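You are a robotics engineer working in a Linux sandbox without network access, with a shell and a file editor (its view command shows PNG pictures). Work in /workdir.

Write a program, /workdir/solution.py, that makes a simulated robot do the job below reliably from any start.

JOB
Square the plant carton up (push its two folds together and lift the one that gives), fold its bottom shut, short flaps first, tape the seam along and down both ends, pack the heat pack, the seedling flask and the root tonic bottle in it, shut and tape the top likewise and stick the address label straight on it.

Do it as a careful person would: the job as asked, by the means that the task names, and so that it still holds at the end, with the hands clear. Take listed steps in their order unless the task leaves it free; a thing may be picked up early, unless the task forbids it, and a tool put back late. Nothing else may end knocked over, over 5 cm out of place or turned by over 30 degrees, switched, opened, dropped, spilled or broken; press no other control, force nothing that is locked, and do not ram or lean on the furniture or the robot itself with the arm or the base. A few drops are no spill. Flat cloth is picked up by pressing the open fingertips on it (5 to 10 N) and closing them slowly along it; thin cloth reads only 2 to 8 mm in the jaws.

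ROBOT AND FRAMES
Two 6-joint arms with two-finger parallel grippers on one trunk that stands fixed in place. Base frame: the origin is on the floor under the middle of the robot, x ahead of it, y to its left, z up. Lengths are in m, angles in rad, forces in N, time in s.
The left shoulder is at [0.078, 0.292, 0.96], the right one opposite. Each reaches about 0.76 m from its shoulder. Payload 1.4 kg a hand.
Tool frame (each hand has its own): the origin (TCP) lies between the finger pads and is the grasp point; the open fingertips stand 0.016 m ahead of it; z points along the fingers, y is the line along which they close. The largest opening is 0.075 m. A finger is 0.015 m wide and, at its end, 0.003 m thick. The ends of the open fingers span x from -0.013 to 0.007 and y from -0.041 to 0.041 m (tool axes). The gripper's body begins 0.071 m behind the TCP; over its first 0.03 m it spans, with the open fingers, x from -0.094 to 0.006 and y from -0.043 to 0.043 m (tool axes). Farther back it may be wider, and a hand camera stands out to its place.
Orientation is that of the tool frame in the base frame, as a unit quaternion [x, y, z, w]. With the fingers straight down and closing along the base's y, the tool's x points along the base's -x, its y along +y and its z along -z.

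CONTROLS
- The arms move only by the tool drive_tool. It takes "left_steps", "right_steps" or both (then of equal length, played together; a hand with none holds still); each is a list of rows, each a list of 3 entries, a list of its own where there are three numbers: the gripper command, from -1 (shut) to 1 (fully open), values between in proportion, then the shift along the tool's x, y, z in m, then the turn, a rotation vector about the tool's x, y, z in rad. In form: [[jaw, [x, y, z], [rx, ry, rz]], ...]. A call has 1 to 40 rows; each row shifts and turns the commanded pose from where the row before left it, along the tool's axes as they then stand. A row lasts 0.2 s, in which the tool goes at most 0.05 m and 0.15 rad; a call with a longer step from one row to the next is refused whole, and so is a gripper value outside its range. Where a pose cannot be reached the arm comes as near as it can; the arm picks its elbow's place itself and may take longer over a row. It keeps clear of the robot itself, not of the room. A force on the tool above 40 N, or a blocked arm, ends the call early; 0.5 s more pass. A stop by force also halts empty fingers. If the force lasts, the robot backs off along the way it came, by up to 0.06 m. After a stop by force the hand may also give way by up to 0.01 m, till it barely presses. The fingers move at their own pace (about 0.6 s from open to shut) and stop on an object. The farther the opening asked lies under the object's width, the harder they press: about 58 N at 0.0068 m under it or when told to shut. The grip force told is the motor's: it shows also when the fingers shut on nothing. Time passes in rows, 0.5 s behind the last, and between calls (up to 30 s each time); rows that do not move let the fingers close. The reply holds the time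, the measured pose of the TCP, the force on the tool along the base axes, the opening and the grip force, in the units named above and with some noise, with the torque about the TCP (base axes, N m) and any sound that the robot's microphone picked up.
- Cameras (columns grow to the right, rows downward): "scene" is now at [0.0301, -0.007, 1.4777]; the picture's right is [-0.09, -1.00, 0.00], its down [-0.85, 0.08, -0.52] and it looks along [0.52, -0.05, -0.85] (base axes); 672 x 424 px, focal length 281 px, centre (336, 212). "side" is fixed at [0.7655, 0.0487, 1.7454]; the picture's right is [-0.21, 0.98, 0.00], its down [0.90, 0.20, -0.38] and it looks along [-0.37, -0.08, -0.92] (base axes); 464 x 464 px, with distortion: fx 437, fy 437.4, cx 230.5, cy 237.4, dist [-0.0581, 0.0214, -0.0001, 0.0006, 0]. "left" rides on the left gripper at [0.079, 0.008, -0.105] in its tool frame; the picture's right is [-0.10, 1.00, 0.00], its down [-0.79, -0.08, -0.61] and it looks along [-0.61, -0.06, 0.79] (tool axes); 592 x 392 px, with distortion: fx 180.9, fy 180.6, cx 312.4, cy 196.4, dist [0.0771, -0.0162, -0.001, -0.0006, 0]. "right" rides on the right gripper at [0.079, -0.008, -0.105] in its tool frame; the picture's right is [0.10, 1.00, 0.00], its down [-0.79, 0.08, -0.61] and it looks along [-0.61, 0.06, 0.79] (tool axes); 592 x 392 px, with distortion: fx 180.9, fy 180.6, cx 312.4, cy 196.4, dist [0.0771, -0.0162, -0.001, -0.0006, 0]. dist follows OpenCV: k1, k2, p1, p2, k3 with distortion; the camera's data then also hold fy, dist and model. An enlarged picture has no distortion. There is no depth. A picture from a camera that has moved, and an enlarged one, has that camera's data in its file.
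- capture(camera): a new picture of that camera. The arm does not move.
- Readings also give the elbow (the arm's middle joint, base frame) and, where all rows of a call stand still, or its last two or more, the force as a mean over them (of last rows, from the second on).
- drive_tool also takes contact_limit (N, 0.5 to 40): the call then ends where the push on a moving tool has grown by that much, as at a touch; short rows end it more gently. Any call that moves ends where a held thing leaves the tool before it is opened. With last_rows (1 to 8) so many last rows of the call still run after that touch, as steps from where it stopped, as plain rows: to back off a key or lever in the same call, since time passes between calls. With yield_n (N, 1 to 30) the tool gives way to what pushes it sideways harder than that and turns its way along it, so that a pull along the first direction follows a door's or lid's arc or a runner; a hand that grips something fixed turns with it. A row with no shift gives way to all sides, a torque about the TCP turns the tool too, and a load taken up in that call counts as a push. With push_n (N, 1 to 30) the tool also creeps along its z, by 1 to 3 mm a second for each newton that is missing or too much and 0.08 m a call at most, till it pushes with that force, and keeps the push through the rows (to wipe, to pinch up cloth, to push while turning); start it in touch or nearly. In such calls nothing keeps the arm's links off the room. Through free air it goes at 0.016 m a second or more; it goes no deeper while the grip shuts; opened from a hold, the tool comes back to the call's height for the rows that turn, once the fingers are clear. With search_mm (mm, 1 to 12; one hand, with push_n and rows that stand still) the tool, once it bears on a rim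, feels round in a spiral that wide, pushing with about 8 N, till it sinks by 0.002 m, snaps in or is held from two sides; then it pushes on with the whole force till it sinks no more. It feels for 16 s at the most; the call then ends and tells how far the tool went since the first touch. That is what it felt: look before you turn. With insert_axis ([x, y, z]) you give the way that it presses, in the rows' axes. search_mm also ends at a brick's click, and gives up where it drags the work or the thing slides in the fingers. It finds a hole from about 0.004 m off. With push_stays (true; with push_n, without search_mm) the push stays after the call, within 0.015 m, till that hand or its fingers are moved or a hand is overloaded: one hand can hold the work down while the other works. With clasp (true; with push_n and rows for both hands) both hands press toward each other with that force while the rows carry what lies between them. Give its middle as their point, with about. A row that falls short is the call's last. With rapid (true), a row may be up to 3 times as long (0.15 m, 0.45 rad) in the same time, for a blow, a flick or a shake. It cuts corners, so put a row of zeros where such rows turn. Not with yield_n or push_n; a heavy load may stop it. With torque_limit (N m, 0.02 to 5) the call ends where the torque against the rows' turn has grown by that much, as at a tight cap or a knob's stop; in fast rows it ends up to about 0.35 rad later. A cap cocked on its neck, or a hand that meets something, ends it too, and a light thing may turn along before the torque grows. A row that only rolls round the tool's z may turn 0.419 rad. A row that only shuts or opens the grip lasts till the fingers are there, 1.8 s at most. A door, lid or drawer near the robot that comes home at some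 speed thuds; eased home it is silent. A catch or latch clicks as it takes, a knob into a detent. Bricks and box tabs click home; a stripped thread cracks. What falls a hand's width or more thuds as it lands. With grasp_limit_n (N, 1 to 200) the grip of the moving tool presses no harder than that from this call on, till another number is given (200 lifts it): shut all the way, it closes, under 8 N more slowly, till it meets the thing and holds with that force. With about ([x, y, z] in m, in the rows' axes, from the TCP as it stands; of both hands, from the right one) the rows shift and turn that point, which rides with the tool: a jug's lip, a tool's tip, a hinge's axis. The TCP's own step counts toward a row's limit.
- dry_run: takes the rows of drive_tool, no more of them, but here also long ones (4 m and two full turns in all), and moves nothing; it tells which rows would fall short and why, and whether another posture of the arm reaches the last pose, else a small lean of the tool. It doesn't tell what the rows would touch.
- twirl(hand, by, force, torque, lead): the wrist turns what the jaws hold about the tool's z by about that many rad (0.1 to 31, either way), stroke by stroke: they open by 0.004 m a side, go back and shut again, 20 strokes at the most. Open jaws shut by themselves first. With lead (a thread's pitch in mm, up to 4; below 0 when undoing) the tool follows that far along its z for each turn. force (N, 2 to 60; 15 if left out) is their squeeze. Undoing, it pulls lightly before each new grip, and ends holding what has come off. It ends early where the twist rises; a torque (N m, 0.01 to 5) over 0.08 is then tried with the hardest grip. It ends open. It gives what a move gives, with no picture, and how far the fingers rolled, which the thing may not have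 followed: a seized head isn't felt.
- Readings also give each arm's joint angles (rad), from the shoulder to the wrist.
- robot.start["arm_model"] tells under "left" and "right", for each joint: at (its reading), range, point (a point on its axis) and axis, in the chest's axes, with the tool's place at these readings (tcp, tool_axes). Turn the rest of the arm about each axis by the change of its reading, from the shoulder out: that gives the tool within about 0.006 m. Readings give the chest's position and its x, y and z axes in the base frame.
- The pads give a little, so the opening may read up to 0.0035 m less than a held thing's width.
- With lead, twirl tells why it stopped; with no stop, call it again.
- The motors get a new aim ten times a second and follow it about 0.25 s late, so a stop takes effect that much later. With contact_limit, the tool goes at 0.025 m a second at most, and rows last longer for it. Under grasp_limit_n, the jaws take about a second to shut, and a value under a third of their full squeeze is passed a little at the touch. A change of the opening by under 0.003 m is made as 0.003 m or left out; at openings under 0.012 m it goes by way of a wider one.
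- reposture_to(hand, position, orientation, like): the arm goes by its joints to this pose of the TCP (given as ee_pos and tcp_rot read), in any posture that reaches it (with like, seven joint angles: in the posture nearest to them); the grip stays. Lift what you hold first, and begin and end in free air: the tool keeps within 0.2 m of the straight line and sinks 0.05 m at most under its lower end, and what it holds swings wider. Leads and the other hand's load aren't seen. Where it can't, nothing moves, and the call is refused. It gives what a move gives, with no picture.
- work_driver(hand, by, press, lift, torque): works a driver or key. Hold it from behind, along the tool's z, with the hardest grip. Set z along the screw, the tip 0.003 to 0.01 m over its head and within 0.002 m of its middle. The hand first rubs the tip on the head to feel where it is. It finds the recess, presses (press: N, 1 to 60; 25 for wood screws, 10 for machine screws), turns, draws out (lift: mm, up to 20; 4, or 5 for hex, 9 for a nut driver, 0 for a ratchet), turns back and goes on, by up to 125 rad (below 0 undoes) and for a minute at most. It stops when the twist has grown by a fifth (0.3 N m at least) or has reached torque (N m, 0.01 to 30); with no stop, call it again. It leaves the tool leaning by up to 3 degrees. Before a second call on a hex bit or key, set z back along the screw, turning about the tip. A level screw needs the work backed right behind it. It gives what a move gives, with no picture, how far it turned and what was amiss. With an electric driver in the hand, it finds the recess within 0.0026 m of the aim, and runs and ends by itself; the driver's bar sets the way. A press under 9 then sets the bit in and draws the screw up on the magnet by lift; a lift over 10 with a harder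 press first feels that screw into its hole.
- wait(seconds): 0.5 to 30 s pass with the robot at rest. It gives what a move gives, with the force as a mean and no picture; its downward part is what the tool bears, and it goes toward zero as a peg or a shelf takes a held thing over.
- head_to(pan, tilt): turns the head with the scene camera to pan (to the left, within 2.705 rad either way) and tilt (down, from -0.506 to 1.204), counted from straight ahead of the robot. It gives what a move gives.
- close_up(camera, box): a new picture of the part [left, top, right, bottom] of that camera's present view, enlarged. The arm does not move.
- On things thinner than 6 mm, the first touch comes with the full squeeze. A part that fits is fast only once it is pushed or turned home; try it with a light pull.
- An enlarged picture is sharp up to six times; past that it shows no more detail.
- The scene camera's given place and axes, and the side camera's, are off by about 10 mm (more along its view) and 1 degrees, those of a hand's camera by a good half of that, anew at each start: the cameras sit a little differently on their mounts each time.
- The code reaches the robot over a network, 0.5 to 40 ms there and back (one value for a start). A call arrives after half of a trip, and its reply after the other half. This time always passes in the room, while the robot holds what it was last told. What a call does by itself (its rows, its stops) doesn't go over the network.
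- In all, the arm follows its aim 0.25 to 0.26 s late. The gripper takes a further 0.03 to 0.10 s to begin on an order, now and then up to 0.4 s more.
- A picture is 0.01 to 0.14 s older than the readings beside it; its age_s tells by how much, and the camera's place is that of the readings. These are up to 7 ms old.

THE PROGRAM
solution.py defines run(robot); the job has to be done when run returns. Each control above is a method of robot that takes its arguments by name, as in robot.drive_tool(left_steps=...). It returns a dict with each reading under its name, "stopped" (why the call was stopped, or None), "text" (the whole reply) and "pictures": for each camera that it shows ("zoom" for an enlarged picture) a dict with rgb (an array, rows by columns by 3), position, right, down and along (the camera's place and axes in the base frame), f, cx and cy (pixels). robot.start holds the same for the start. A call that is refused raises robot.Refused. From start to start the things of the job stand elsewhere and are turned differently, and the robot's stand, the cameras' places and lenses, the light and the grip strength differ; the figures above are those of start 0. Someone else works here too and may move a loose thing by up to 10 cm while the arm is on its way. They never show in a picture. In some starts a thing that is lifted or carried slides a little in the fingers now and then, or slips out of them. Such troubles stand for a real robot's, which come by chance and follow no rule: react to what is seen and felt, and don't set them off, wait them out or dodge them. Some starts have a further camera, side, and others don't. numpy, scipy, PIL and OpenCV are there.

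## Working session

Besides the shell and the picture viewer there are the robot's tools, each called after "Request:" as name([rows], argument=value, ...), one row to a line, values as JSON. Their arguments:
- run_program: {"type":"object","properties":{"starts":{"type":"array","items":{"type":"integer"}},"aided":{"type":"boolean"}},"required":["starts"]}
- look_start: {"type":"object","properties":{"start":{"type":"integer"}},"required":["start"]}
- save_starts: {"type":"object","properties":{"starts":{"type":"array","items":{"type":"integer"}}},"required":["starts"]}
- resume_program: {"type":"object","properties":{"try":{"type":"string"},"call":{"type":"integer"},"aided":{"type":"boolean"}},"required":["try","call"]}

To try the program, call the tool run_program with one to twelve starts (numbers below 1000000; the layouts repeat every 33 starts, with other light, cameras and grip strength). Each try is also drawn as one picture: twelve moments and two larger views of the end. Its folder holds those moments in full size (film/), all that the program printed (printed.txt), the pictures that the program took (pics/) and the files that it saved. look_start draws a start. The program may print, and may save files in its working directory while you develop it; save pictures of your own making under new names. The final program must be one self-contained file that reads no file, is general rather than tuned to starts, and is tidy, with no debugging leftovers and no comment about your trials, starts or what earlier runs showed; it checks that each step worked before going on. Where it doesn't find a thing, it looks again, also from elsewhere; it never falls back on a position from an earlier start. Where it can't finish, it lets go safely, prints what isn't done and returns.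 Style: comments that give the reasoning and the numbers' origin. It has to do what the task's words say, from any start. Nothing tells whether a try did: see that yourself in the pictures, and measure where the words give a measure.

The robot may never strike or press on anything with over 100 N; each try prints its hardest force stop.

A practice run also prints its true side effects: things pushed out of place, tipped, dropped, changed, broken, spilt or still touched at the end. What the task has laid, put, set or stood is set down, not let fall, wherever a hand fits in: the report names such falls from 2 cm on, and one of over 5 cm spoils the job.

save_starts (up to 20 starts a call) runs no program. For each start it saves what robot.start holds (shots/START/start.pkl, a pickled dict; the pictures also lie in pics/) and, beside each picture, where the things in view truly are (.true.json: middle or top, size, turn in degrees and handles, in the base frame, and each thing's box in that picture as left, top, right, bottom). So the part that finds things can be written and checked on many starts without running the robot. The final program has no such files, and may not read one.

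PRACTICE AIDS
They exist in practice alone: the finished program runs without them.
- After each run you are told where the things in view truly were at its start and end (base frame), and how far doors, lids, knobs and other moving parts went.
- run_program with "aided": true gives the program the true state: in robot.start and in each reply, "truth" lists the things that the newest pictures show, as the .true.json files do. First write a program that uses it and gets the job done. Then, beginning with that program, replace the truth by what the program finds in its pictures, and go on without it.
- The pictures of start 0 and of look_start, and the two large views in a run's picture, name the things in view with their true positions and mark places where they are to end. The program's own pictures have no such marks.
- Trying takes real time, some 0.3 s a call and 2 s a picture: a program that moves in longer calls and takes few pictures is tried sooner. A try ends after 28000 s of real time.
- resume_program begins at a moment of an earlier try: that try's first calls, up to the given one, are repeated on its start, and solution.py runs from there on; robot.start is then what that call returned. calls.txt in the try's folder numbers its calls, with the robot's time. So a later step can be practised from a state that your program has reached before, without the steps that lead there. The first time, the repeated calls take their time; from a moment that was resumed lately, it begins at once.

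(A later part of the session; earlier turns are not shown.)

View /workdir/runs/004_start0/c_zoom.png

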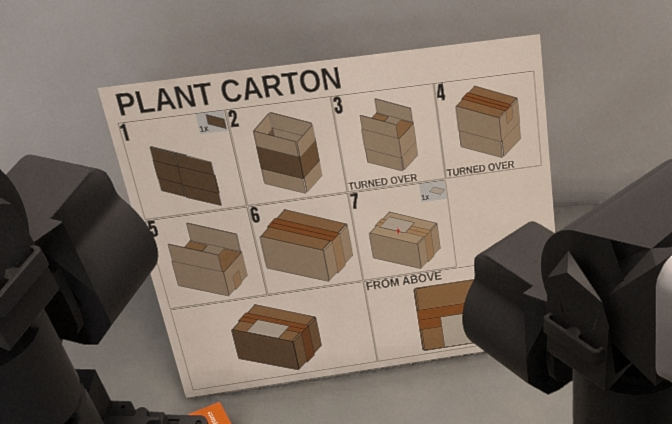

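View /workdir/runs/004_start0/film.png

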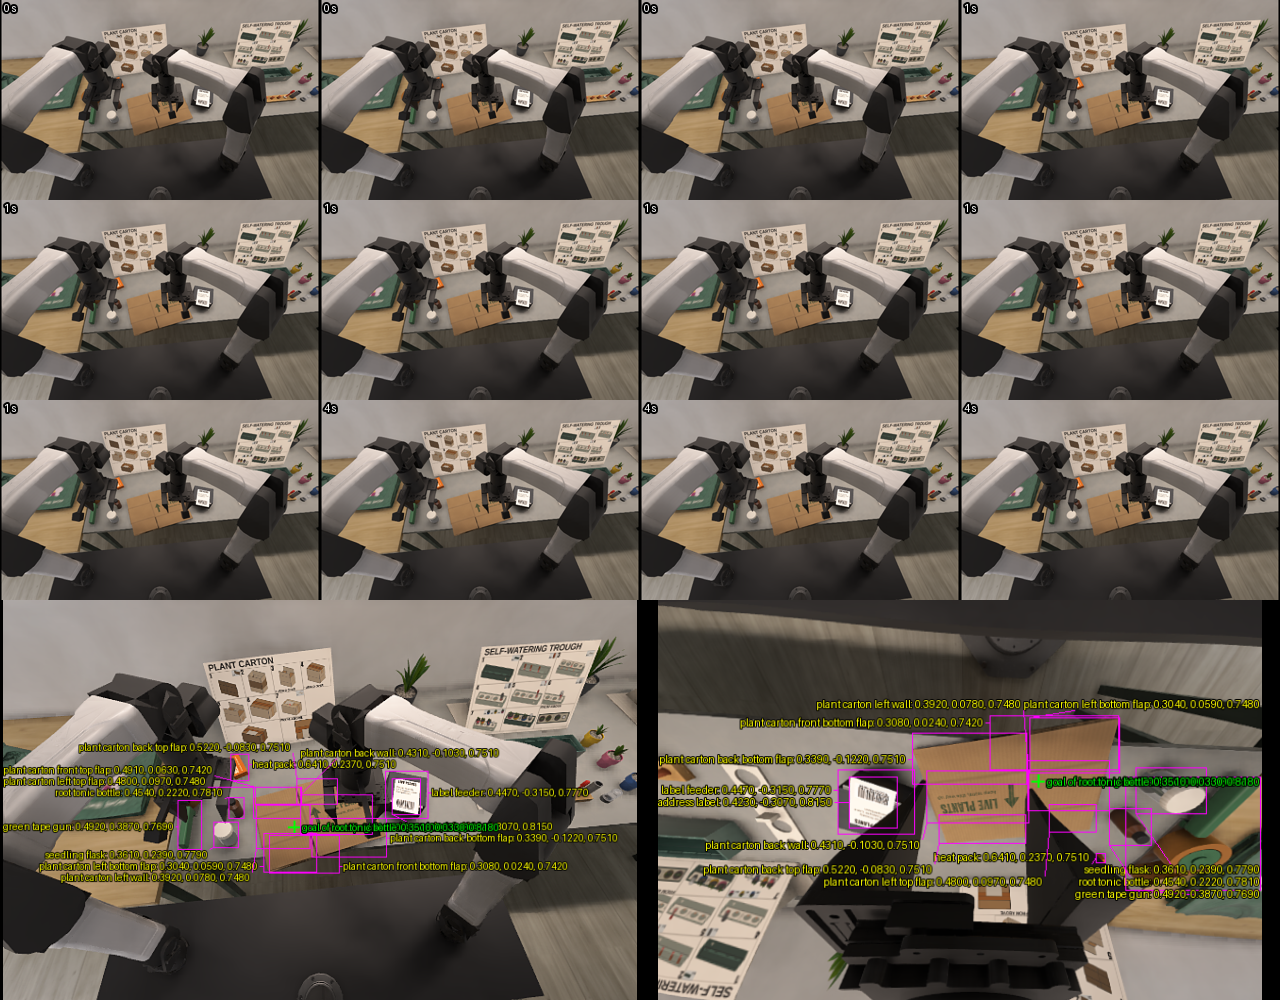

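```bash
cd /workdir/runs/004_start0; python3 -c "
from PIL import Image
im=Image.new('RGB',(1344,848))
for i,n in enumerate('defg'): im.paste(Image.open(n+'_zoom.png'),(i%2*672,i//2*424))
im.save('/tmp/a.png')
im=Image.new('RGB',(1392,928))
for i,n in enumerate('ijk'): im.paste(Image.open(n+'_zoom.png'),(i*464,0))
for i,n in enumerate('hm'): im.paste(Image.open(n+'_zoom.png'),(i*672,464))
im.save('/tmp/b.png')
"
```

```text
(no output)
```

View /tmp/a.png

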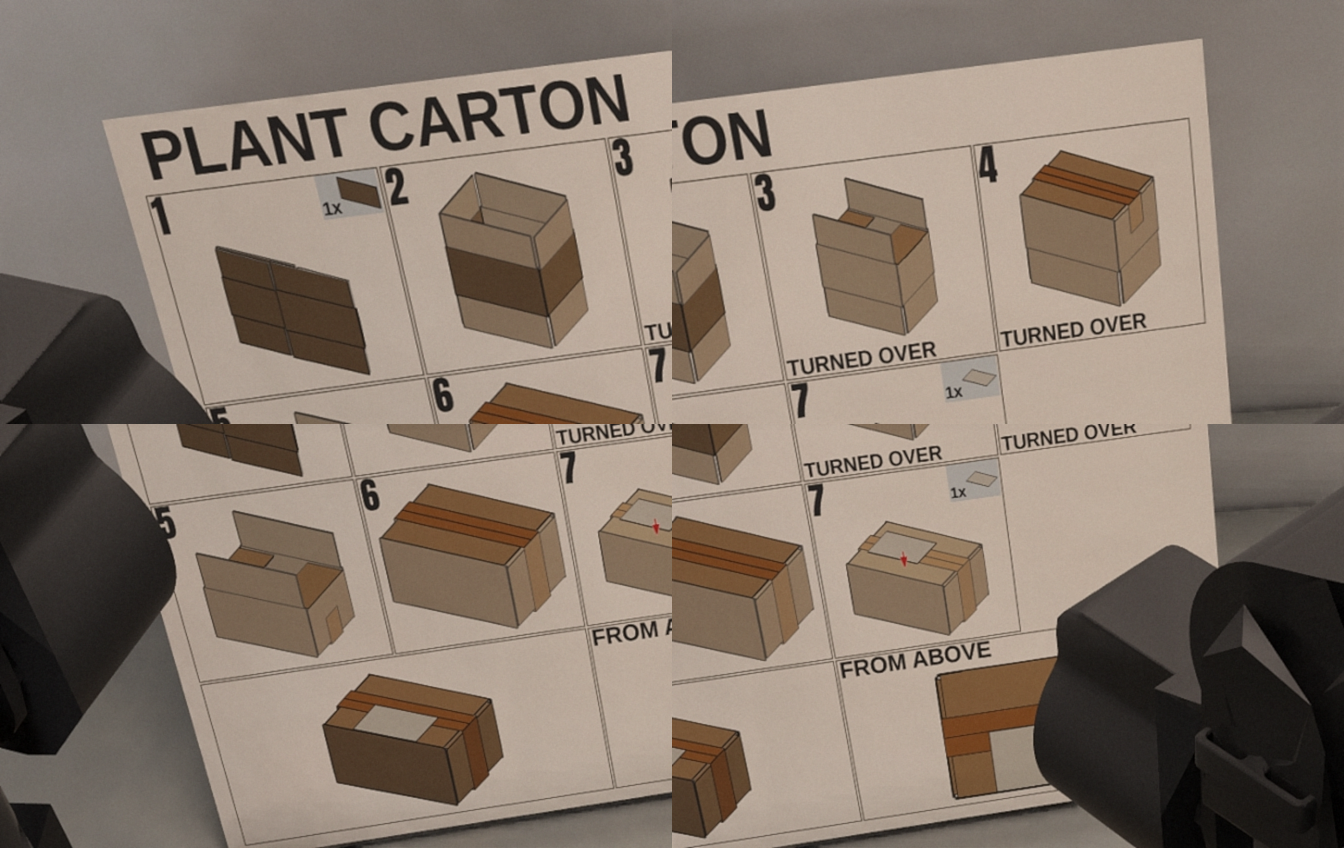

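View /tmp/b.png

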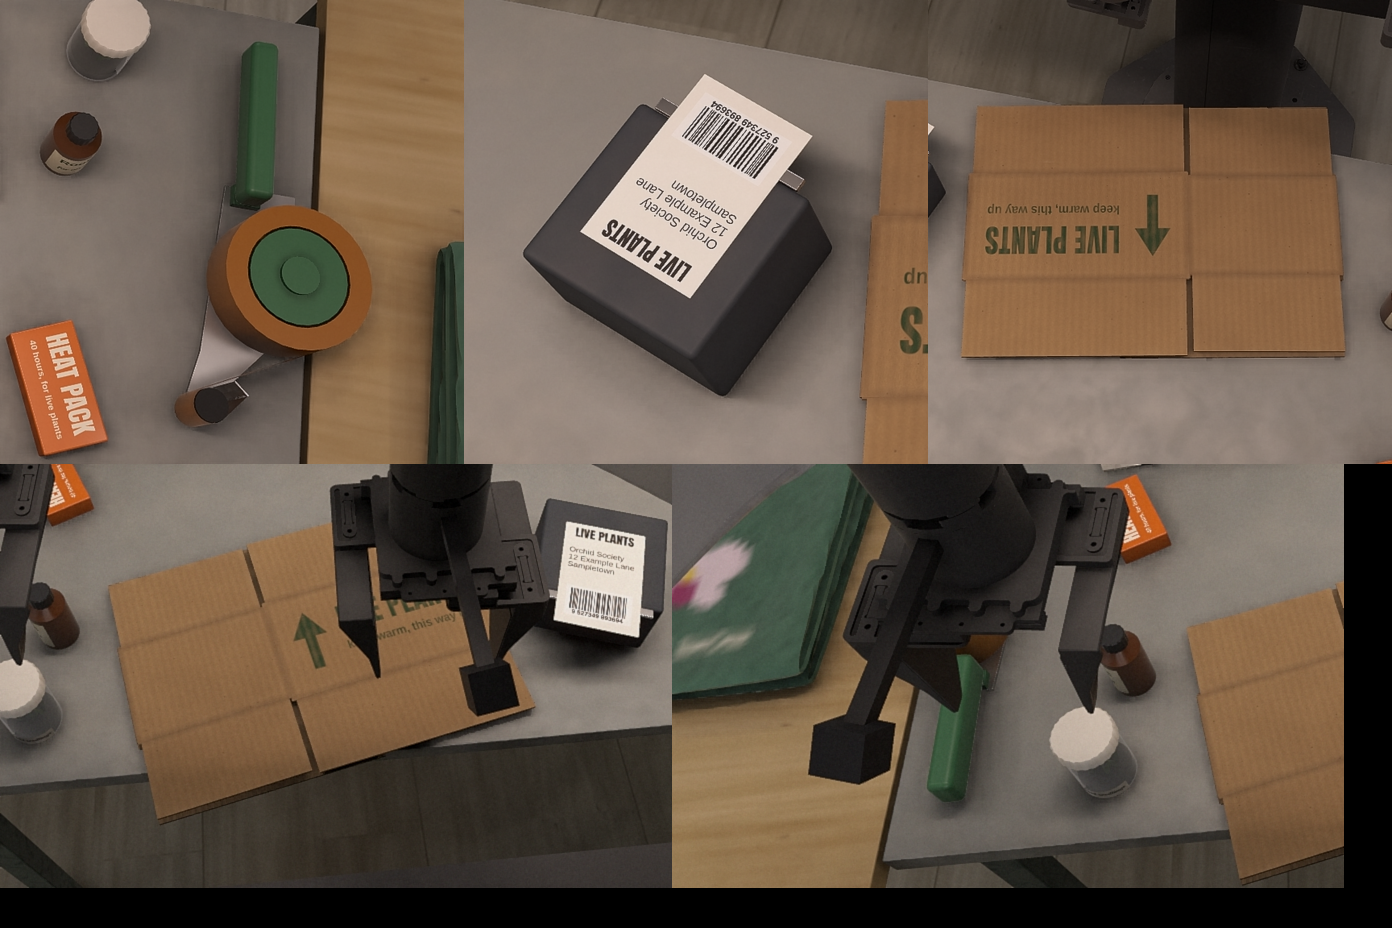

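```bash
cd /workdir; python3 - <<'E'
import pickle,numpy as np
from scipy.spatial.transform import Rotation as Ro
np.set_printoptions(precision=4,suppress=True,linewidth=150)
def cfg(m,q):
    R=np.eye(3);t=np.zeros(3);out=[]
    for i in range(7):
        a=np.array(m['axis'][i]);p=np.array(m['point'][i])
        if i==2: continue
        out.append((R@p+t,R@a))
        r=Ro.from_rotvec(a/np.linalg.norm(a)*(q[i]-m['at'][i])).as_matrix()
        t=t+R@(p-r@p);R=R@r
    return out,R@np.array(m['tcp'])+t,R@np.array(m['tool_axes']).T
for s in (0,5):
    d=pickle.load(open(f'shots/{s}/start.pkl','rb'))
    for h in('left','right'):
        o,t,R=cfg(d['arm_model'][h],[0,0,0,np.pi/2,0,np.pi/2,0])
        print(s,h)
        for p,a in o: print('  ',p,a)
        print('  tcp',t,R.ravel())
for s in range(36):
    d=pickle.load(open(f'shots/{s}/start.pkl','rb'))
    P=d['pictures']
    print(s,d['chest position'],d['head pan, tilt'],P['scene']['position'],P['scene']['f'],P['scene']['rgb'].shape[:2],'L',d['left_ee_pos'],'R',d['right_ee_pos'],P['left']['f'],P['left']['rgb'].shape[:2],P['side']['position'] if 'side' in P else None) if s%3==0 else 0
E
```

```text
0 left
   [ 0.06    0.3    -0.0409] [ 0.  0. -1.]
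   [0.08 0.3  0.  ] [0. 1. 0.]
   [0.08  0.3   0.264] [ 0.  1. -0.]
   [0.3249 0.2999 0.3241] [0. 1. 0.]
   [0.399  0.3    0.3636] [-0.0001  0.      1.    ]
   [0.4342 0.3    0.3242] [-1. -0. -0.]
  tcp [0.5653 0.3001 0.2802] [ 0.     -0.      1.      0.0001  1.      0.     -1.      0.0001  0.    ]
0 right
   [ 0.06   -0.3    -0.0409] [0. 0. 1.]
   [ 0.08 -0.3   0.  ] [0.     1.0001 0.    ]
   [ 0.08  -0.3    0.264] [ 0.      1.0001 -0.    ]
   [ 0.325  -0.3     0.3239] [ 0.      1.0001 -0.    ]
   [ 0.399  -0.3     0.3635] [-0.0002  0.     -1.    ]
   [ 0.4342 -0.3     0.324 ] [ 1.     -0.     -0.0001]
  tcp [ 0.5653 -0.3     0.28  ] [-0.0002 -0.      1.     -0.      1.     -0.     -1.     -0.     -0.0001]
5 left
   [ 0.06    0.3    -0.0409] [ 0.  0. -1.]
   [0.08 0.3  0.  ] [-0.  1.  0.]
   [0.08  0.3   0.264] [-0.  1. -0.]
   [0.325 0.3   0.324] [-0.  1.  0.]
   [0.399  0.3    0.3635] [-0. -0.  1.]
   [0.4343 0.3    0.324 ] [-1.      0.0001 -0.    ]
  tcp [0.5653 0.3    0.28  ] [ 0.      0.0001  1.     -0.0001  1.     -0.0001 -1.     -0.      0.    ]
5 right
   [ 0.06   -0.3    -0.0409] [0. 0. 1.]
   [ 0.08 -0.3   0.  ] [-0.      1.0001  0.    ]
   [ 0.08  -0.3    0.264] [-0.      1.0001 -0.    ]
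   [ 0.325  -0.2999  0.324 ] [-0.      1.0001  0.    ]
   [ 0.399  -0.3     0.3634] [-0.0001 -0.     -1.    ]
   [ 0.4343 -0.3     0.324 ] [ 1.      0.0001 -0.0001]
  tcp [ 0.5653 -0.3     0.28  ] [-0.     -0.0001  1.     -0.0001  1.      0.0001 -1.     -0.0001 -0.0001]
0 [-0.0001, -0.0, 0.96] [-0.093, 1.025] [ 0.0301 -0.007   1.4777] 281.0 (424, 672) L [0.2834, 0.1809, 1.0323] R [0.2696, -0.0496, 0.9868] 180.9 (392, 592) [0.7655 0.0487 1.7454]
3 [-0.0, -0.0001, 0.9602] [-0.192, 1.059] [ 0.0259 -0.014   1.4756] 313.6 (424, 672) L [0.3289, 0.2222, 0.9854] R [0.3162, -0.1124, 0.9859] 180.9 (392, 592) [ 0.1845 -0.2589  2.0811]
6 [-0.0, -0.0001, 0.96] [0.29, 0.923] [0.0339 0.0239 1.4863] 274.4 (424, 672) L [0.3337, 0.3755, 0.9856] R [0.2727, -0.0133, 0.9868] 180.9 (392, 592) [ 0.4305 -0.1687  1.7203]
9 [0.0001, 0.0001, 0.96] [0.047, 0.974] [0.0338 0.0038 1.4822] 305.7 (424, 672) L [0.3203, 0.2343, 1.0278] R [0.2714, -0.0447, 0.986] 180.9 (392, 592) [0.1983 0.2295 2.0839]
12 [-0.0, 0.0001, 0.9601] [-0.08, 0.925] [ 0.0369 -0.0067  1.4861] 286.8 (424, 672) L [0.2528, 0.4738, 0.9842] R [0.2655, -0.071, 0.986] 180.9 (392, 592) [0.2769 0.194  1.8153]
15 [0.0001, 0.0001, 0.9598] [0.124, 0.974] [0.0331 0.0099 1.4821] 305.1 (424, 672) L [0.341, 0.2762, 0.9859] R [0.2708, -0.0206, 0.9866] 180.9 (392, 592) [ 0.3581 -0.2639  1.708 ]
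18 [-0.0001, 0.0, 0.96] [0.255, 1.066] [0.0244 0.0183 1.4751] 327.6 (424, 672) L [0.3008, 0.2574, 0.9835] R [0.296, -0.3997, 0.984] 180.9 (392, 592) [ 0.2648 -0.0668  1.7912]
21 [-0.0, 0.0001, 0.96] [0.113, 1.002] [0.0312 0.0088 1.4799] 285.2 (424, 672) L [0.2776, 0.1849, 1.0303] R [0.2696, -0.0398, 0.9873] 180.9 (392, 592) [0.3048 0.1633 1.7492]
24 [-0.0002, 0.0, 0.96] [-0.265, 0.918] [ 0.0348 -0.022   1.4867] 299.2 (424, 672) L [0.2965, 0.1539, 1.0136] R [0.271, -0.0479, 0.9863] 180.9 (392, 592) [0.6257 0.0866 1.6959]
27 [0.0, -0.0001, 0.96] [-0.08, 0.976] [ 0.0333 -0.0064  1.4819] 250.8 (424, 672) L [0.3348, 0.2091, 0.9864] R [0.3061, -0.1321, 0.9863] 180.9 (392, 592) [0.3333 0.0631 1.7585]
30 [-0.0, 0.0001, 0.96] [-0.101, 1.056] [ 0.0271 -0.0074  1.4758] 283.1 (424, 672) L [0.3124, 0.2446, 0.9853] R [0.316, -0.1038, 0.9863] 180.9 (392, 592) [ 0.1617 -0.0093  1.7227]
33 [-0.0001, 0.0001, 0.9599] [-0.099, 1.047] [ 0.0279 -0.0073  1.4766] 275.3 (424, 672) L [0.2789, 0.1885, 1.026] R [0.3197, -0.1064, 0.9865] 180.9 (392, 592) [ 0.1851 -0.0497  1.7844]
```

```bash
mkdir -p /workdir/src /workdir/exp; cd /workdir; cat > src/a_kin.py <<'E'
import math
import numpy as np
import cv2
from scipy.optimize import least_squares
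from scipy.spatial.transform import Rotation

# ------------------------------------------------------------------ geometry

UP = np.array([0.0, 0.0, 1.0])
EX = np.array([1.0, 0.0, 0.0])
EY = np.array([0.0, 1.0, 0.0])
rad = math.radians


def vec(*a):
    return np.array(a, float)


def unit(v):
    v = np.asarray(v, float)
    return v / np.linalg.norm(v)


def rot(axis, angle):
    return cv2.Rodrigues(unit(axis) * angle)[0]


def rotvec(R):
    return Rotation.from_matrix(R).as_rotvec()


def wrap(a):
    return (a + math.pi) % (2 * math.pi) - math.pi


def pose(p, R=np.eye(3)):
    T = np.eye(4)
    T[:3, :3] = R
    T[:3, 3] = p
    return T


def inv(T):
    return pose(-T[:3, :3].T @ T[:3, 3], T[:3, :3].T)


def apply(T, p):
    return np.asarray(p, float) @ T[:3, :3].T + T[:3, 3]


def shifted(T, d):
    return pose(T[:3, 3] + d, T[:3, :3])


def turned(T, point, axis, angle):
    """T turned about the line through point along axis."""
    R = rot(axis, angle)
    return pose(point + R @ (T[:3, 3] - point), R @ T[:3, :3])


def frame(z, y):
    """Tool axes with the fingers along z, closing as nearly as may be along y."""
    z = unit(z)
    y = unit(y - z * np.dot(y, z))
    return np.column_stack([np.cross(y, z), y, z])


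def blend(A, B, s):
    R = A[:3, :3] @ cv2.Rodrigues(rotvec(A[:3, :3].T @ B[:3, :3]) * s)[0]
    return pose(A[:3, 3] + s * (B[:3, 3] - A[:3, 3]), R)


def apart(A, B):
    """Distance and angle between two poses."""
    return (np.linalg.norm(A[:3, 3] - B[:3, 3]), np.linalg.norm(rotvec(A[:3, :3].T @ B[:3, :3])))


# ---------------------------------------------------------------- kinematics
# Link lengths and joint ranges are those of robot.start["arm_model"], turned to the zero posture.
# Joints are kept here in one sense for both arms: yaw (to the left), shoulder, elbow, wrist pitch,
# wrist yaw and roll.

SIDE = {"left": 1.0, "right": -1.0}
BASE_X, BASE_Y, SHOULDER_R, SHOULDER_Z = 0.06, 0.30, 0.02, 0.96
UPPER, FORE, FORE_BEND = 0.264, math.hypot(0.245, 0.06), math.atan2(0.06, 0.245)
WRIST, HAND_Z, HAND_X = 0.074, 0.1663, 0.044
Q_LOW = vec(-2.58, -1.536, 0.30, -1.536, -1.536, -2.059)
Q_HIGH = vec(2.58, 2.059, 3.054, 1.536, 1.536, 2.059)
TOOL_AT_ZERO = np.array([[0, 0, 1], [0, 1, 0], [-1, 0, 0]], float)


def joints_of(hand, reading):
    s, r = SIDE[hand], reading
    return vec(-s * r[0], r[1], r[3], r[4], s * (r[5] - math.pi / 2), -s * r[6])


def reading_of(hand, q):
    s = SIDE[hand]
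    return [float(v) for v in (-s * q[0], q[1], 0.0, q[2], q[3], s * q[4] + math.pi / 2, -s * q[5])]


def chain(hand, q):
    """Tool pose, and a point and an axis of each joint."""
    R1 = rot(UP, q[0])
    side = R1[:, 1]
    base = vec(BASE_X, SIDE[hand] * BASE_Y, SHOULDER_Z)
    shoulder = base + SHOULDER_R * R1[:, 0]
    elbow = shoulder + UPPER * (R1 @ vec(math.sin(q[1]), 0, math.cos(q[1])))
    a = q[1] + q[2] - FORE_BEND
    pitch_joint = elbow + FORE * (R1 @ vec(math.sin(a), 0, math.cos(a)))
    R4 = R1 @ rot(EY, q[1] + q[2] + q[3] - math.pi / 2)
    wrist = pitch_joint + WRIST * R4[:, 0]
    R6 = R4 @ rot(UP, q[4]) @ rot(EX, q[5]) @ TOOL_AT_ZERO
    T = pose(wrist + HAND_Z * R6[:, 2] + HAND_X * R6[:, 0], R6)
    return (T, np.array([base, shoulder, elbow, pitch_joint, wrist, wrist]),
            np.array([UP, side, side, side, R4[:, 2], R6[:, 2]]))


def fk(hand, q):
    return chain(hand, q)[0]


def ik(hand, T):
    """Joints for a tool pose (elbow up), and by how many rad they keep off their ends (< 0: out of reach)."""
    w = T[:3, 3] - HAND_Z * T[:3, 2] - HAND_X * T[:3, 0] - (BASE_X, SIDE[hand] * BASE_Y, SHOULDER_Z)
    yaw = math.atan2(w[1], w[0])
    c, s = math.cos(yaw), math.sin(yaw)
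    M = np.array([[c, s, 0], [-s, c, 0], [0, 0, 1]]) @ T[:3, :3] @ TOOL_AT_ZERO.T
    pitch = math.atan2(-M[2, 0], M[0, 0])
    r = math.hypot(w[0], w[1]) - SHOULDER_R - WRIST * math.cos(pitch)
    z = w[2] + WRIST * math.sin(pitch)
    d = math.hypot(r, z)
    bend = math.acos(min(1.0, max(-1.0, (d * d - UPPER ** 2 - FORE ** 2) / (2 * UPPER * FORE))))
    q2 = math.atan2(r, z) - math.atan2(FORE * math.sin(bend), UPPER + FORE * math.cos(bend))
    q3 = bend + FORE_BEND
    q = vec(yaw, q2, q3, wrap(pitch - q2 - q3 + math.pi / 2), math.asin(min(1.0, max(-1.0, M[1, 0]))),
            math.atan2(-M[1, 2], M[1, 1]))
    margin = min((q - Q_LOW).min(), (Q_HIGH - q).min())
    # A stretched elbow is stiff to steer, so the last centimetres of reach count as a joint's end too.
    return q, min(margin, (UPPER + FORE - 0.004 - d) * 10)

E
python3 - <<'E'
import pickle
exec(open('/workdir/src/a_kin.py').read())
np.set_printoptions(precision=4,suppress=True)
for s in (0,3,18):
    d=pickle.load(open(f'/workdir/shots/{s}/start.pkl','rb'))
    for h in SIDE:
        q=joints_of(h,d[h+'_joint angles']);T=fk(h,q)
        M=pose(d[h+'_ee_pos'],Rotation.from_quat(d[h+'_tcp_rot']).as_matrix())
        print(apart(T,M),ik(h,M)[0]-q,ik(h,M)[1])
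E
```

```text
(np.float64(0.00033467237177681235), np.float64(0.0009736424442922536)) [-0.001   0.0006 -0.0003  0.0007 -0.0003 -0.0009] 0.011280177280803105
(np.float64(0.0004396677734718266), np.float64(0.0036531489807754927)) [ 0.0011  0.0028 -0.0022  0.0017 -0.0001 -0.0017] 0.16931628676850918
(np.float64(0.0002578451241543274), np.float64(0.002807423027440019)) [-0.0002  0.0009 -0.0011  0.0015 -0.0014  0.0018] 0.1855381649044472
(np.float64(0.00021991102819652182), np.float64(0.0015088502272472745)) [ 0.0003  0.0009 -0.0003  0.0002 -0.0006 -0.0008] 0.15475780273972406
(np.float64(0.0003717265780802924), np.float64(0.0024685800260178664)) [ 0.001   0.0009 -0.0015  0.0027 -0.0012  0.001 ] 0.2122548113083238
(np.float64(0.0002866299819525401), np.float64(0.002097545904569157)) [ 0.     -0.0009  0.0017 -0.0018 -0.0015  0.001 ] 0.18484483154005682
```

```bash
cd /workdir; cat > exp/e1.py <<'E'
import pickle
np.set_printoptions(precision=4,suppress=True,linewidth=150)
def meas(r,h): return pose(r[h+'_ee_pos'],Rotation.from_quat(r[h+'_tcp_rot']).as_matrix())
def rows(A,B,jaw,ds=0.03,da=0.1):
    d,a=apart(A,B); n=max(1,math.ceil(max(d/ds,a/da)))
    out=[];P=A
    for i in range(1,n+1):
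        Q=blend(A,B,i/n);D=inv(P)@Q;P=Q
        out.append([jaw,D[:3,3].tolist(),rotvec(D[:3,:3]).tolist()])
    return out
def run(robot):
    r=robot.start; h='right'
    C=meas(r,h)
    def show(tag):
        M=meas(r,h)
        print(tag,'t',r['time'],'meas-cmd mm',(M[:3,3]-C[:3,3])*1000,'deg',np.degrees(rotvec(M[:3,:3]@C[:3,:3].T)).round(1),'F',r[h+'_contact_force'],r['stopped'])
    for i in range(3):
        r=robot.drive_tool(right_steps=[[1,[0,0,0],[0,0,0]]]*2);show('zero')
    D=frame(-UP,EY)
    for p in [(0.35,-0.2,0.95),(0.45,-0.2,0.9),(0.35,-0.2,0.95),(0.35,-0.2,0.90),(0.35,-0.2,0.95),(0.35,-0.1,0.95),(0.35,-0.2,0.95)]:
        B=pose(p,D); r=robot.drive_tool(right_steps=rows(C,B,1)); C=B; show(str(p))
        r=robot.wait(seconds=1); show('   wait')
    for i in range(3):
        r=robot.drive_tool(right_steps=[[1,[0,0,0],[0,0,0]]]*2);show('zero')
    for i in range(10):
        B=shifted(C,(0,0,-0.002));r=robot.drive_tool(right_steps=rows(C,B,1)); C=B; show('down2')
    for i in range(10):
        B=shifted(C,(0,0,0.002));r=robot.drive_tool(right_steps=rows(C,B,1)); C=B; show('up2')
    for i in range(8):
        B=shifted(C,(0,0.002,0));r=robot.drive_tool(right_steps=rows(C,B,1)); C=B; show('left2')
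    r=robot.dry_run(right_steps=[[1,[0,0,-0.3],[0,0,0]]]); print(r['text'])
    r=robot.reposture_to(hand='left',position=[0.3,0.45,0.98],orientation=[0,1,0,0]);print(r['text'])
E
cat src/a_kin.py exp/e1.py > solution.py
```

```text
(no output)
```

Request:
run_program(starts=[29])

```text
start 29: the program ran to its end; ended at 47 s after 50 calls; force stops 0; side effects: none; picture: runs/005_start29/film.png
truly, at the start (base frame, m): plant carton middle [0.476, 0.07, 0.742], turned -90.0 degrees; heat pack middle [0.578, 0.255, 0.751], turned -3.0 degrees; plant carton inside top [0.426, 0.07, 0.818], turned -90.0 degrees; seedling flask middle [0.473, 0.247, 0.779], turned 43.0 degrees; root tonic bottle middle [0.648, 0.157, 0.781], turned 104.0 degrees; address label middle [0.513, -0.31, 0.815], turned -90.0 degrees; plant carton back bottom flap middle [0.382, -0.08, 0.751], turned to 0.0 degrees (shut 90.0, open 0.0); plant carton left bottom flap middle [0.386, 0.105, 0.748], turned to 0.0 degrees (shut 90.0, open 0.0); plant carton front bottom flap middle [0.382, 0.07, 0.742], turned to 0.0 degrees (shut 90.0, open 0.0); plant carton left wall middle [0.476, 0.105, 0.748], turned to 2.0 degrees (shut 90.0, open 0.0); green tape gun middle [0.507, 0.379, 0.769], turned 2.0 degrees; plant carton back wall middle [0.476, -0.08, 0.751], turned to 178.0 degrees (shut 90.0, open 0.0); plant carton left top flap middle [0.566, 0.105, 0.748], turned to 0.0 degrees (shut 90.0, open 0.0); plant carton front top flap middle [0.57, 0.07, 0.742], turned to 0.0 degrees (shut 90.0, open 0.0); plant carton back top flap middle [0.57, -0.08, 0.751], turned to 0.0 degrees (shut 90.0, open 0.0); label feeder middle [0.539, -0.31, 0.777], turned -90.0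 degrees
truly, at the end (base frame, m): plant carton middle [0.476, 0.07, 0.742], turned -90.0 degrees; heat pack middle [0.578, 0.255, 0.751], turned -3.0 degrees; plant carton inside top [0.426, 0.07, 0.818], turned -90.0 degrees; seedling flask middle [0.473, 0.247, 0.779], turned 43.0 degrees; root tonic bottle middle [0.648, 0.157, 0.781], turned 104.0 degrees; address label middle [0.513, -0.31, 0.815], turned -90.0 degrees; plant carton back bottom flap middle [0.382, -0.08, 0.751], turned to 0.0 degrees (shut 90.0, open 0.0); plant carton back wall middle [0.476, -0.08, 0.751], turned to 178.0 degrees (shut 90.0, open 0.0); label feeder middle [0.539, -0.31, 0.777], turned -90.0 degrees; plant carton back top flap middle [0.57, -0.08, 0.751], turned to 0.0 degrees (shut 90.0, open 0.0); green tape gun middle [0.507, 0.379, 0.769], turned 2.0 degrees; plant carton front bottom flap middle [0.382, 0.07, 0.742], turned to 0.0 degrees (shut 90.0, open 0.0); plant carton left bottom flap middle [0.386, 0.105, 0.748], turned to 0.0 degrees (shut 90.0, open 0.0); plant carton left wall middle [0.476, 0.105, 0.748], turned to 2.0 degrees (shut 90.0, open 0.0); plant carton front top flap middle [0.57, 0.07, 0.742], turned to 0.0 degrees (shut 90.0, open 0.0); plant carton left top flap middle [0.566, 0.105, 0.748], turned to 0.0 degrees (shut 90.0, open 0.0)
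truly, parts that move: plant carton back bottom flap turns from 90 (shut) to 0 (open) degrees: 0 at the start, 0 to 0 on the way, 0 at the end; plant carton left bottom flap turns from 90 (shut) to 0 (open) degrees: 0 at the start, 0 to 0 on the way, 0 at the end; plant carton front bottom flap turns from 90 (shut) to 0 (open) degrees: 0 at the start, 0 to 0 on the way, 0 at the end; plant carton left wall turns from 90 (shut) to 0 (open) degrees: 2 at the start, 2 to 2 on the way, 2 at the end; plant carton back wall turns from 90 (shut) to 0 (open) degrees: 178 at the start, 178 to 178 on the way, 178 at the end; plant carton left top flap turns from 90 (shut) to 0 (open) degrees: 0 at the start, 0 to 0 on the way, 0 at the end; plant carton front top flap turns from 90 (shut) to 0 (open) degrees: 0 at the start, 0 to 0 on the way, 0 at the end; plant carton back top flap turns from 90 (shut) to 0 (open) degrees: 0 at the start, 0 to 0 on the way, 0 at the end
3, 1.0] None
up2 t 33.3 meas-cmd mm [-1.  -0.1 -0.4] deg [-0.1  0.5 -0.2] F [0.7, 0.0, -1.3] None
up2 t 34.1 meas-cmd mm [-1.1  0.2 -2.4] deg [-0.1  0.5 -0.1] F [0.1, 0.4, -0.9] None
up2 t 34.8 meas-cmd mm [-1.7  0.1 -4.1] deg [-0.1  0.7 -0.1] F [2.0, 0.4, -1.7] None
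up2 t 35.5 meas-cmd mm [-1.8 -0.7 -5.3] deg [-0.2  0.8 -0.2] F [-3.9, -0.3, -3.1] None
up2 t 36.3 meas-cmd mm [-1.7  0.2 -5.7] deg [-0.1  0.7 -0.1] F [0.8, -0.2, -2.9] None
up2 t 37.0 meas-cmd mm [-1.7 -0.6 -6.3] deg [-0.2  0.9 -0.2] F [-0.4, 0.2, -2.4] None
up2 t 37.7 meas-cmd mm [-0.8  0.4 -4.9] deg [-0.1  0.7 -0.1] F [-3.4, -1.3, -3.5] None
up2 t 38.5 meas-cmd mm [-0.9  0.3 -5.8] deg [-0.1  0.7 -0.1] F [1.3, 0.3, -1.3] None
up2 t 39.2 meas-cmd mm [-0.9  0.3 -6. ] deg [-0.2  0.8 -0.1] F [0.0, 0.0, -2.0] None
up2 t 39.9 meas-cmd mm [-1.   0.4 -6.3] deg [-0.2  0.8 -0.1] F [0.8, -0.1, -2.7] None
left2 t 40.7 meas-cmd mm [-1.1 -1.  -5.7] deg [-0.2  0.8  0. ] F [1.6, -0.8, -1.3] None
left2 t 41.4 meas-cmd mm [-0.9 -1.8 -5.2] deg [-0.1  0.7  0. ] F [-0.2, 0.0, -2.7] None
left2 t 42.1 meas-cmd mm [-0.6 -1.4 -3.7] deg [-0.1  0.5  0. ] F [-0.8, -2.4, -3.0] None
left2 t 42.9 meas-cmd mm [-0.7 -2.2 -3.8] deg [-0.1  0.5  0. ] F [-2.2, -1.6, -2.4] None
left2 t 43.6 meas-cmd mm [-0.8 -2.1 -3.1] deg [0.  0.5 0.1] F [-2.6, -1.2, -2.1] None
left2 t 44.3 meas-cmd mm [-0.4 -1.4 -1.6] deg [0.1 0.1 0.1] F [-2.2, -1.3, -1.2] None
left2 t 45.1 meas-cmd mm [-0.8 -1.9 -1.7] deg [0.1 0.1 0.1] F [-2.1, -1.5, -1.1] None
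left2 t 45.8 meas-cmd mm [-0.7 -2.6 -1. ] deg [0.1 0.  0. ] F [-3.2, -1.4, -2.0] None
right hand would fall short: row 1 (row 1: joint 4 at its end (1 is at the shoulder); short by 0.231 m and 0.0 rad; no clear posture reaches the last pose from here)
time: 47.0
left_ee_pos: [0.3019, 0.453, 0.9792]
left_tcp_rot: [-0.003, 1.0, 0.005, -0.004]
left_contact_force: [6.9, 3.1, 2.8]
left_wrist_torque: [0.08, 0.05, 0.12]
left_opening: 0.0749
left_gripper_force: 0.1
left_joint angles: [-0.485, 0.201, 0.0, 1.609, 1.333, 1.585, -0.478]
left_elbow: [0.1241, 0.3338, 1.2192]
right_ee_pos: [0.3494, -0.1864, 0.9491]
right_tcp_rot: [-0.001, 1.0, 0.001, 0.0]
right_contact_force: [-2.8, -2.4, -2.1]
right_wrist_torque: [-0.02, -0.06, 0.08]
right_opening: 0.0749
right_gripper_force: 0.0
right_joint angles: [0.328, 0.311, 0.0, 1.588, 1.243, 1.569, 0.326]
right_elbow: [0.1551, -0.268, 1.211]
chest position: [0.0, 0.0, 0.9598]
chest axes: [[1.0, 0.0001, 0.0], [-0.0001, 1.0, 0.0], [0.0, 0.0, 1.0]]
head pan, tilt: [0.047, 0.97]
```

```bash
cd /workdir; cat $(ls -d runs/* | tail -1)/printed.txt
```

```text
zero t 1.0 meas-cmd mm [ 0.  -0.1  0. ] deg [-0.  -0.  -0.1] F [0.5, -0.5, 0.3] None
zero t 1.9 meas-cmd mm [ 0.  -0.1  0. ] deg [-0.  -0.  -0.1] F [0.2, 0.4, -0.2] None
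zero t 2.9 meas-cmd mm [ 0.  -0.1  0. ] deg [-0.  -0.  -0.1] F [-0.6, -0.4, 0.2] None
(0.35, -0.2, 0.95) t 4.6 meas-cmd mm [-2.4 -0.3  5.7] deg [ 0.2 -0.2 -0.5] F [-4.7, 0.2, 0.6] None
   wait t 6.1 meas-cmd mm [-2.4 -0.4  5.6] deg [ 0.2 -0.2 -0.5] F [0.2, 0.0, 1.4] None
(0.45, -0.2, 0.9) t 7.4 meas-cmd mm [-4.3  2.1  3.6] deg [ 0.   0.2 -0.2] F [-11.1, -2.4, -2.3] None
   wait t 9.0 meas-cmd mm [-4.1  2.1  3.7] deg [ 0.   0.1 -0.2] F [-5.3, -1.2, -0.7] None
(0.35, -0.2, 0.95) t 10.3 meas-cmd mm [ 7.7 -0.2 -3. ] deg [ 0.2 -0.3  0.2] F [7.9, 1.8, 1.6] None
   wait t 11.8 meas-cmd mm [ 7.6 -0.1 -3.1] deg [ 0.2 -0.3  0.2] F [5.5, -0.1, 0.8] None
(0.35, -0.2, 0.9) t 12.8 meas-cmd mm [2.8 0.  6.7] deg [ 0.3 -0.7  0.2] F [-1.0, -1.0, 2.8] None
   wait t 14.3 meas-cmd mm [ 2.3 -0.3  5.2] deg [ 0.2 -0.5  0.2] F [0.4, -0.2, 1.3] None
(0.35, -0.2, 0.95) t 15.2 meas-cmd mm [-0.1 -0.4 -7.1] deg [-0.2  1.   0.2] F [-0.6, -2.1, -3.7] None
   wait t 16.7 meas-cmd mm [ 0.1 -0.4 -7.1] deg [-0.2  0.9  0.2] F [0.7, -0.7, -2.4] None
(0.35, -0.1, 0.95) t 18.1 meas-cmd mm [ 1.3 -2.4  0.1] deg [ 0.6 -0.2  0.2] F [-5.5, -4.3, -3.2] None
   wait t 19.6 meas-cmd mm [ 1.3 -2.4  0.3] deg [ 0.5 -0.3  0.2] F [-3.8, -3.0, -2.2] None
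(0.35, -0.2, 0.95) t 20.9 meas-cmd mm [ 0.4  0.3 -2.3] deg [-0.1  0.8 -0.2] F [6.2, 3.2, 1.2] None
   wait t 22.4 meas-cmd mm [ 0.4  0.2 -2.4] deg [-0.2  0.9 -0.2] F [4.6, 1.5, 0.9] None
zero t 23.4 meas-cmd mm [ 0.4  0.2 -2.4] deg [-0.2  0.9 -0.2] F [4.6, 2.5, 1.1] None
zero t 24.3 meas-cmd mm [ 0.3  0.2 -2.5] deg [-0.2  0.9 -0.2] F [4.5, 1.7, 1.7] None
zero t 25.2 meas-cmd mm [ 0.3  0.1 -2.5] deg [-0.2  0.9 -0.2] F [4.5, 1.3, 0.8] None
down2 t 26.0 meas-cmd mm [-0.2  0.  -1.8] deg [-0.2  1.  -0.2] F [4.5, 2.1, 1.1] None
down2 t 26.7 meas-cmd mm [-0.9 -0.1 -2.1] deg [-0.2  0.9 -0.2] F [7.0, 2.1, 1.6] None
down2 t 27.4 meas-cmd mm [ 0.2 -0.1 -1.5] deg [-0.1  0.8 -0.2] F [1.0, 2.0, 0.8] None
down2 t 28.2 meas-cmd mm [-0.5  0.7 -0.5] deg [-0.1  0.7 -0.1] F [6.5, 2.0, 1.5] None
down2 t 28.9 meas-cmd mm [-0.2  0.3 -0.3] deg [-0.1  0.7 -0.2] F [3.8, 2.1, 1.5] None
down2 t 29.6 meas-cmd mm [-0.5  0.2  0.8] deg [-0.1  0.7 -0.2] F [4.6, 1.8, 1.9] None
down2 t 30.4 meas-cmd mm [-0.3 -0.1  0.8] deg [-0.1  0.6 -0.2] F [2.7, 0.6, 0.8] None
down2 t 31.1 meas-cmd mm [-0.8  0.2  0.6] deg [-0.1  0.6 -0.1] F [3.3, 1.6, 1.0] None
down2 t 31.8 meas-cmd mm [-0.6  0.6  0.4] deg [-0.1  0.5 -0.1] F [2.3, 0.3, 1.6] None
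down2 t 32.6 meas-cmd mm [-1.1  0.4  1.5] deg [-0.1  0.5 -0.1] F [3.4, 1.3, 1.0] None
up2 t 33.3 meas-cmd mm [-1.  -0.1 -0.4] deg [-0.1  0.5 -0.2] F [0.7, 0.0, -1.3] None
up2 t 34.1 meas-cmd mm [-1.1  0.2 -2.4] deg [-0.1  0.5 -0.1] F [0.1, 0.4, -0.9] None
up2 t 34.8 meas-cmd mm [-1.7  0.1 -4.1] deg [-0.1  0.7 -0.1] F [2.0, 0.4, -1.7] None
up2 t 35.5 meas-cmd mm [-1.8 -0.7 -5.3] deg [-0.2  0.8 -0.2] F [-3.9, -0.3, -3.1] None
up2 t 36.3 meas-cmd mm [-1.7  0.2 -5.7] deg [-0.1  0.7 -0.1] F [0.8, -0.2, -2.9] None
up2 t 37.0 meas-cmd mm [-1.7 -0.6 -6.3] deg [-0.2  0.9 -0.2] F [-0.4, 0.2, -2.4] None
up2 t 37.7 meas-cmd mm [-0.8  0.4 -4.9] deg [-0.1  0.7 -0.1] F [-3.4, -1.3, -3.5] None
up2 t 38.5 meas-cmd mm [-0.9  0.3 -5.8] deg [-0.1  0.7 -0.1] F [1.3, 0.3, -1.3] None
up2 t 39.2 meas-cmd mm [-0.9  0.3 -6. ] deg [-0.2  0.8 -0.1] F [0.0, 0.0, -2.0] None
up2 t 39.9 meas-cmd mm [-1.   0.4 -6.3] deg [-0.2  0.8 -0.1] F [0.8, -0.1, -2.7] None
left2 t 40.7 meas-cmd mm [-1.1 -1.  -5.7] deg [-0.2  0.8  0. ] F [1.6, -0.8, -1.3] None
left2 t 41.4 meas-cmd mm [-0.9 -1.8 -5.2] deg [-0.1  0.7  0. ] F [-0.2, 0.0, -2.7] None
left2 t 42.1 meas-cmd mm [-0.6 -1.4 -3.7] deg [-0.1  0.5  0. ] F [-0.8, -2.4, -3.0] None
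left2 t 42.9 meas-cmd mm [-0.7 -2.2 -3.8] deg [-0.1  0.5  0. ] F [-2.2, -1.6, -2.4] None
left2 t 43.6 meas-cmd mm [-0.8 -2.1 -3.1] deg [0.  0.5 0.1] F [-2.6, -1.2, -2.1] None
left2 t 44.3 meas-cmd mm [-0.4 -1.4 -1.6] deg [0.1 0.1 0.1] F [-2.2, -1.3, -1.2] None
left2 t 45.1 meas-cmd mm [-0.8 -1.9 -1.7] deg [0.1 0.1 0.1] F [-2.1, -1.5, -1.1] None
left2 t 45.8 meas-cmd mm [-0.7 -2.6 -1. ] deg [0.1 0.  0. ] F [-3.2, -1.4, -2.0] None
right hand would fall short: row 1 (row 1: joint 4 at its end (1 is at the shoulder); short by 0.231 m and 0.0 rad; no clear posture reaches the last pose from here)
time: 47.0
left_ee_pos: [0.3019, 0.453, 0.9792]
left_tcp_rot: [-0.003, 1.0, 0.005, -0.004]
left_contact_force: [6.9, 3.1, 2.8]
left_wrist_torque: [0.08, 0.05, 0.12]
left_opening: 0.0749
left_gripper_force: 0.1
left_joint angles: [-0.485, 0.201, 0.0, 1.609, 1.333, 1.585, -0.478]
left_elbow: [0.1241, 0.3338, 1.2192]
right_ee_pos: [0.3494, -0.1864, 0.9491]
right_tcp_rot: [-0.001, 1.0, 0.001, 0.0]
right_contact_force: [-2.8, -2.4, -2.1]
right_wrist_torque: [-0.02, -0.06, 0.08]
right_opening: 0.0749
right_gripper_force: 0.0
right_joint angles: [0.328, 0.311, 0.0, 1.588, 1.243, 1.569, 0.326]
right_elbow: [0.1551, -0.268, 1.211]
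chest position: [0.0, 0.0, 0.9598]
chest axes: [[1.0, 0.0001, 0.0], [-0.0001, 1.0, 0.0], [0.0, 0.0, 1.0]]
head pan, tilt: [0.047, 0.97]
```

```bash
cd /workdir; python3 - <<'E'
import pickle,numpy as np,cv2
ims=[]
for s in [1,2,3,4,5,6,9,12,14,18,19,22,25,27,32,31]:
    d=pickle.load(open(f'shots/{s}/start.pkl','rb'))
    im=d['pictures']['side']['rgb'][:,:,::-1]
    im=cv2.resize(im,(380,380),interpolation=cv2.INTER_AREA).copy()
    cv2.putText(im,str(s),(5,20),0,0.7,(0,255,255),2)
    ims.append(im)
cv2.imwrite('/tmp/a.png',np.vstack([np.hstack(ims[i*4:i*4+4]) for i in range(4)]))
E
```

```text
(no output)
```

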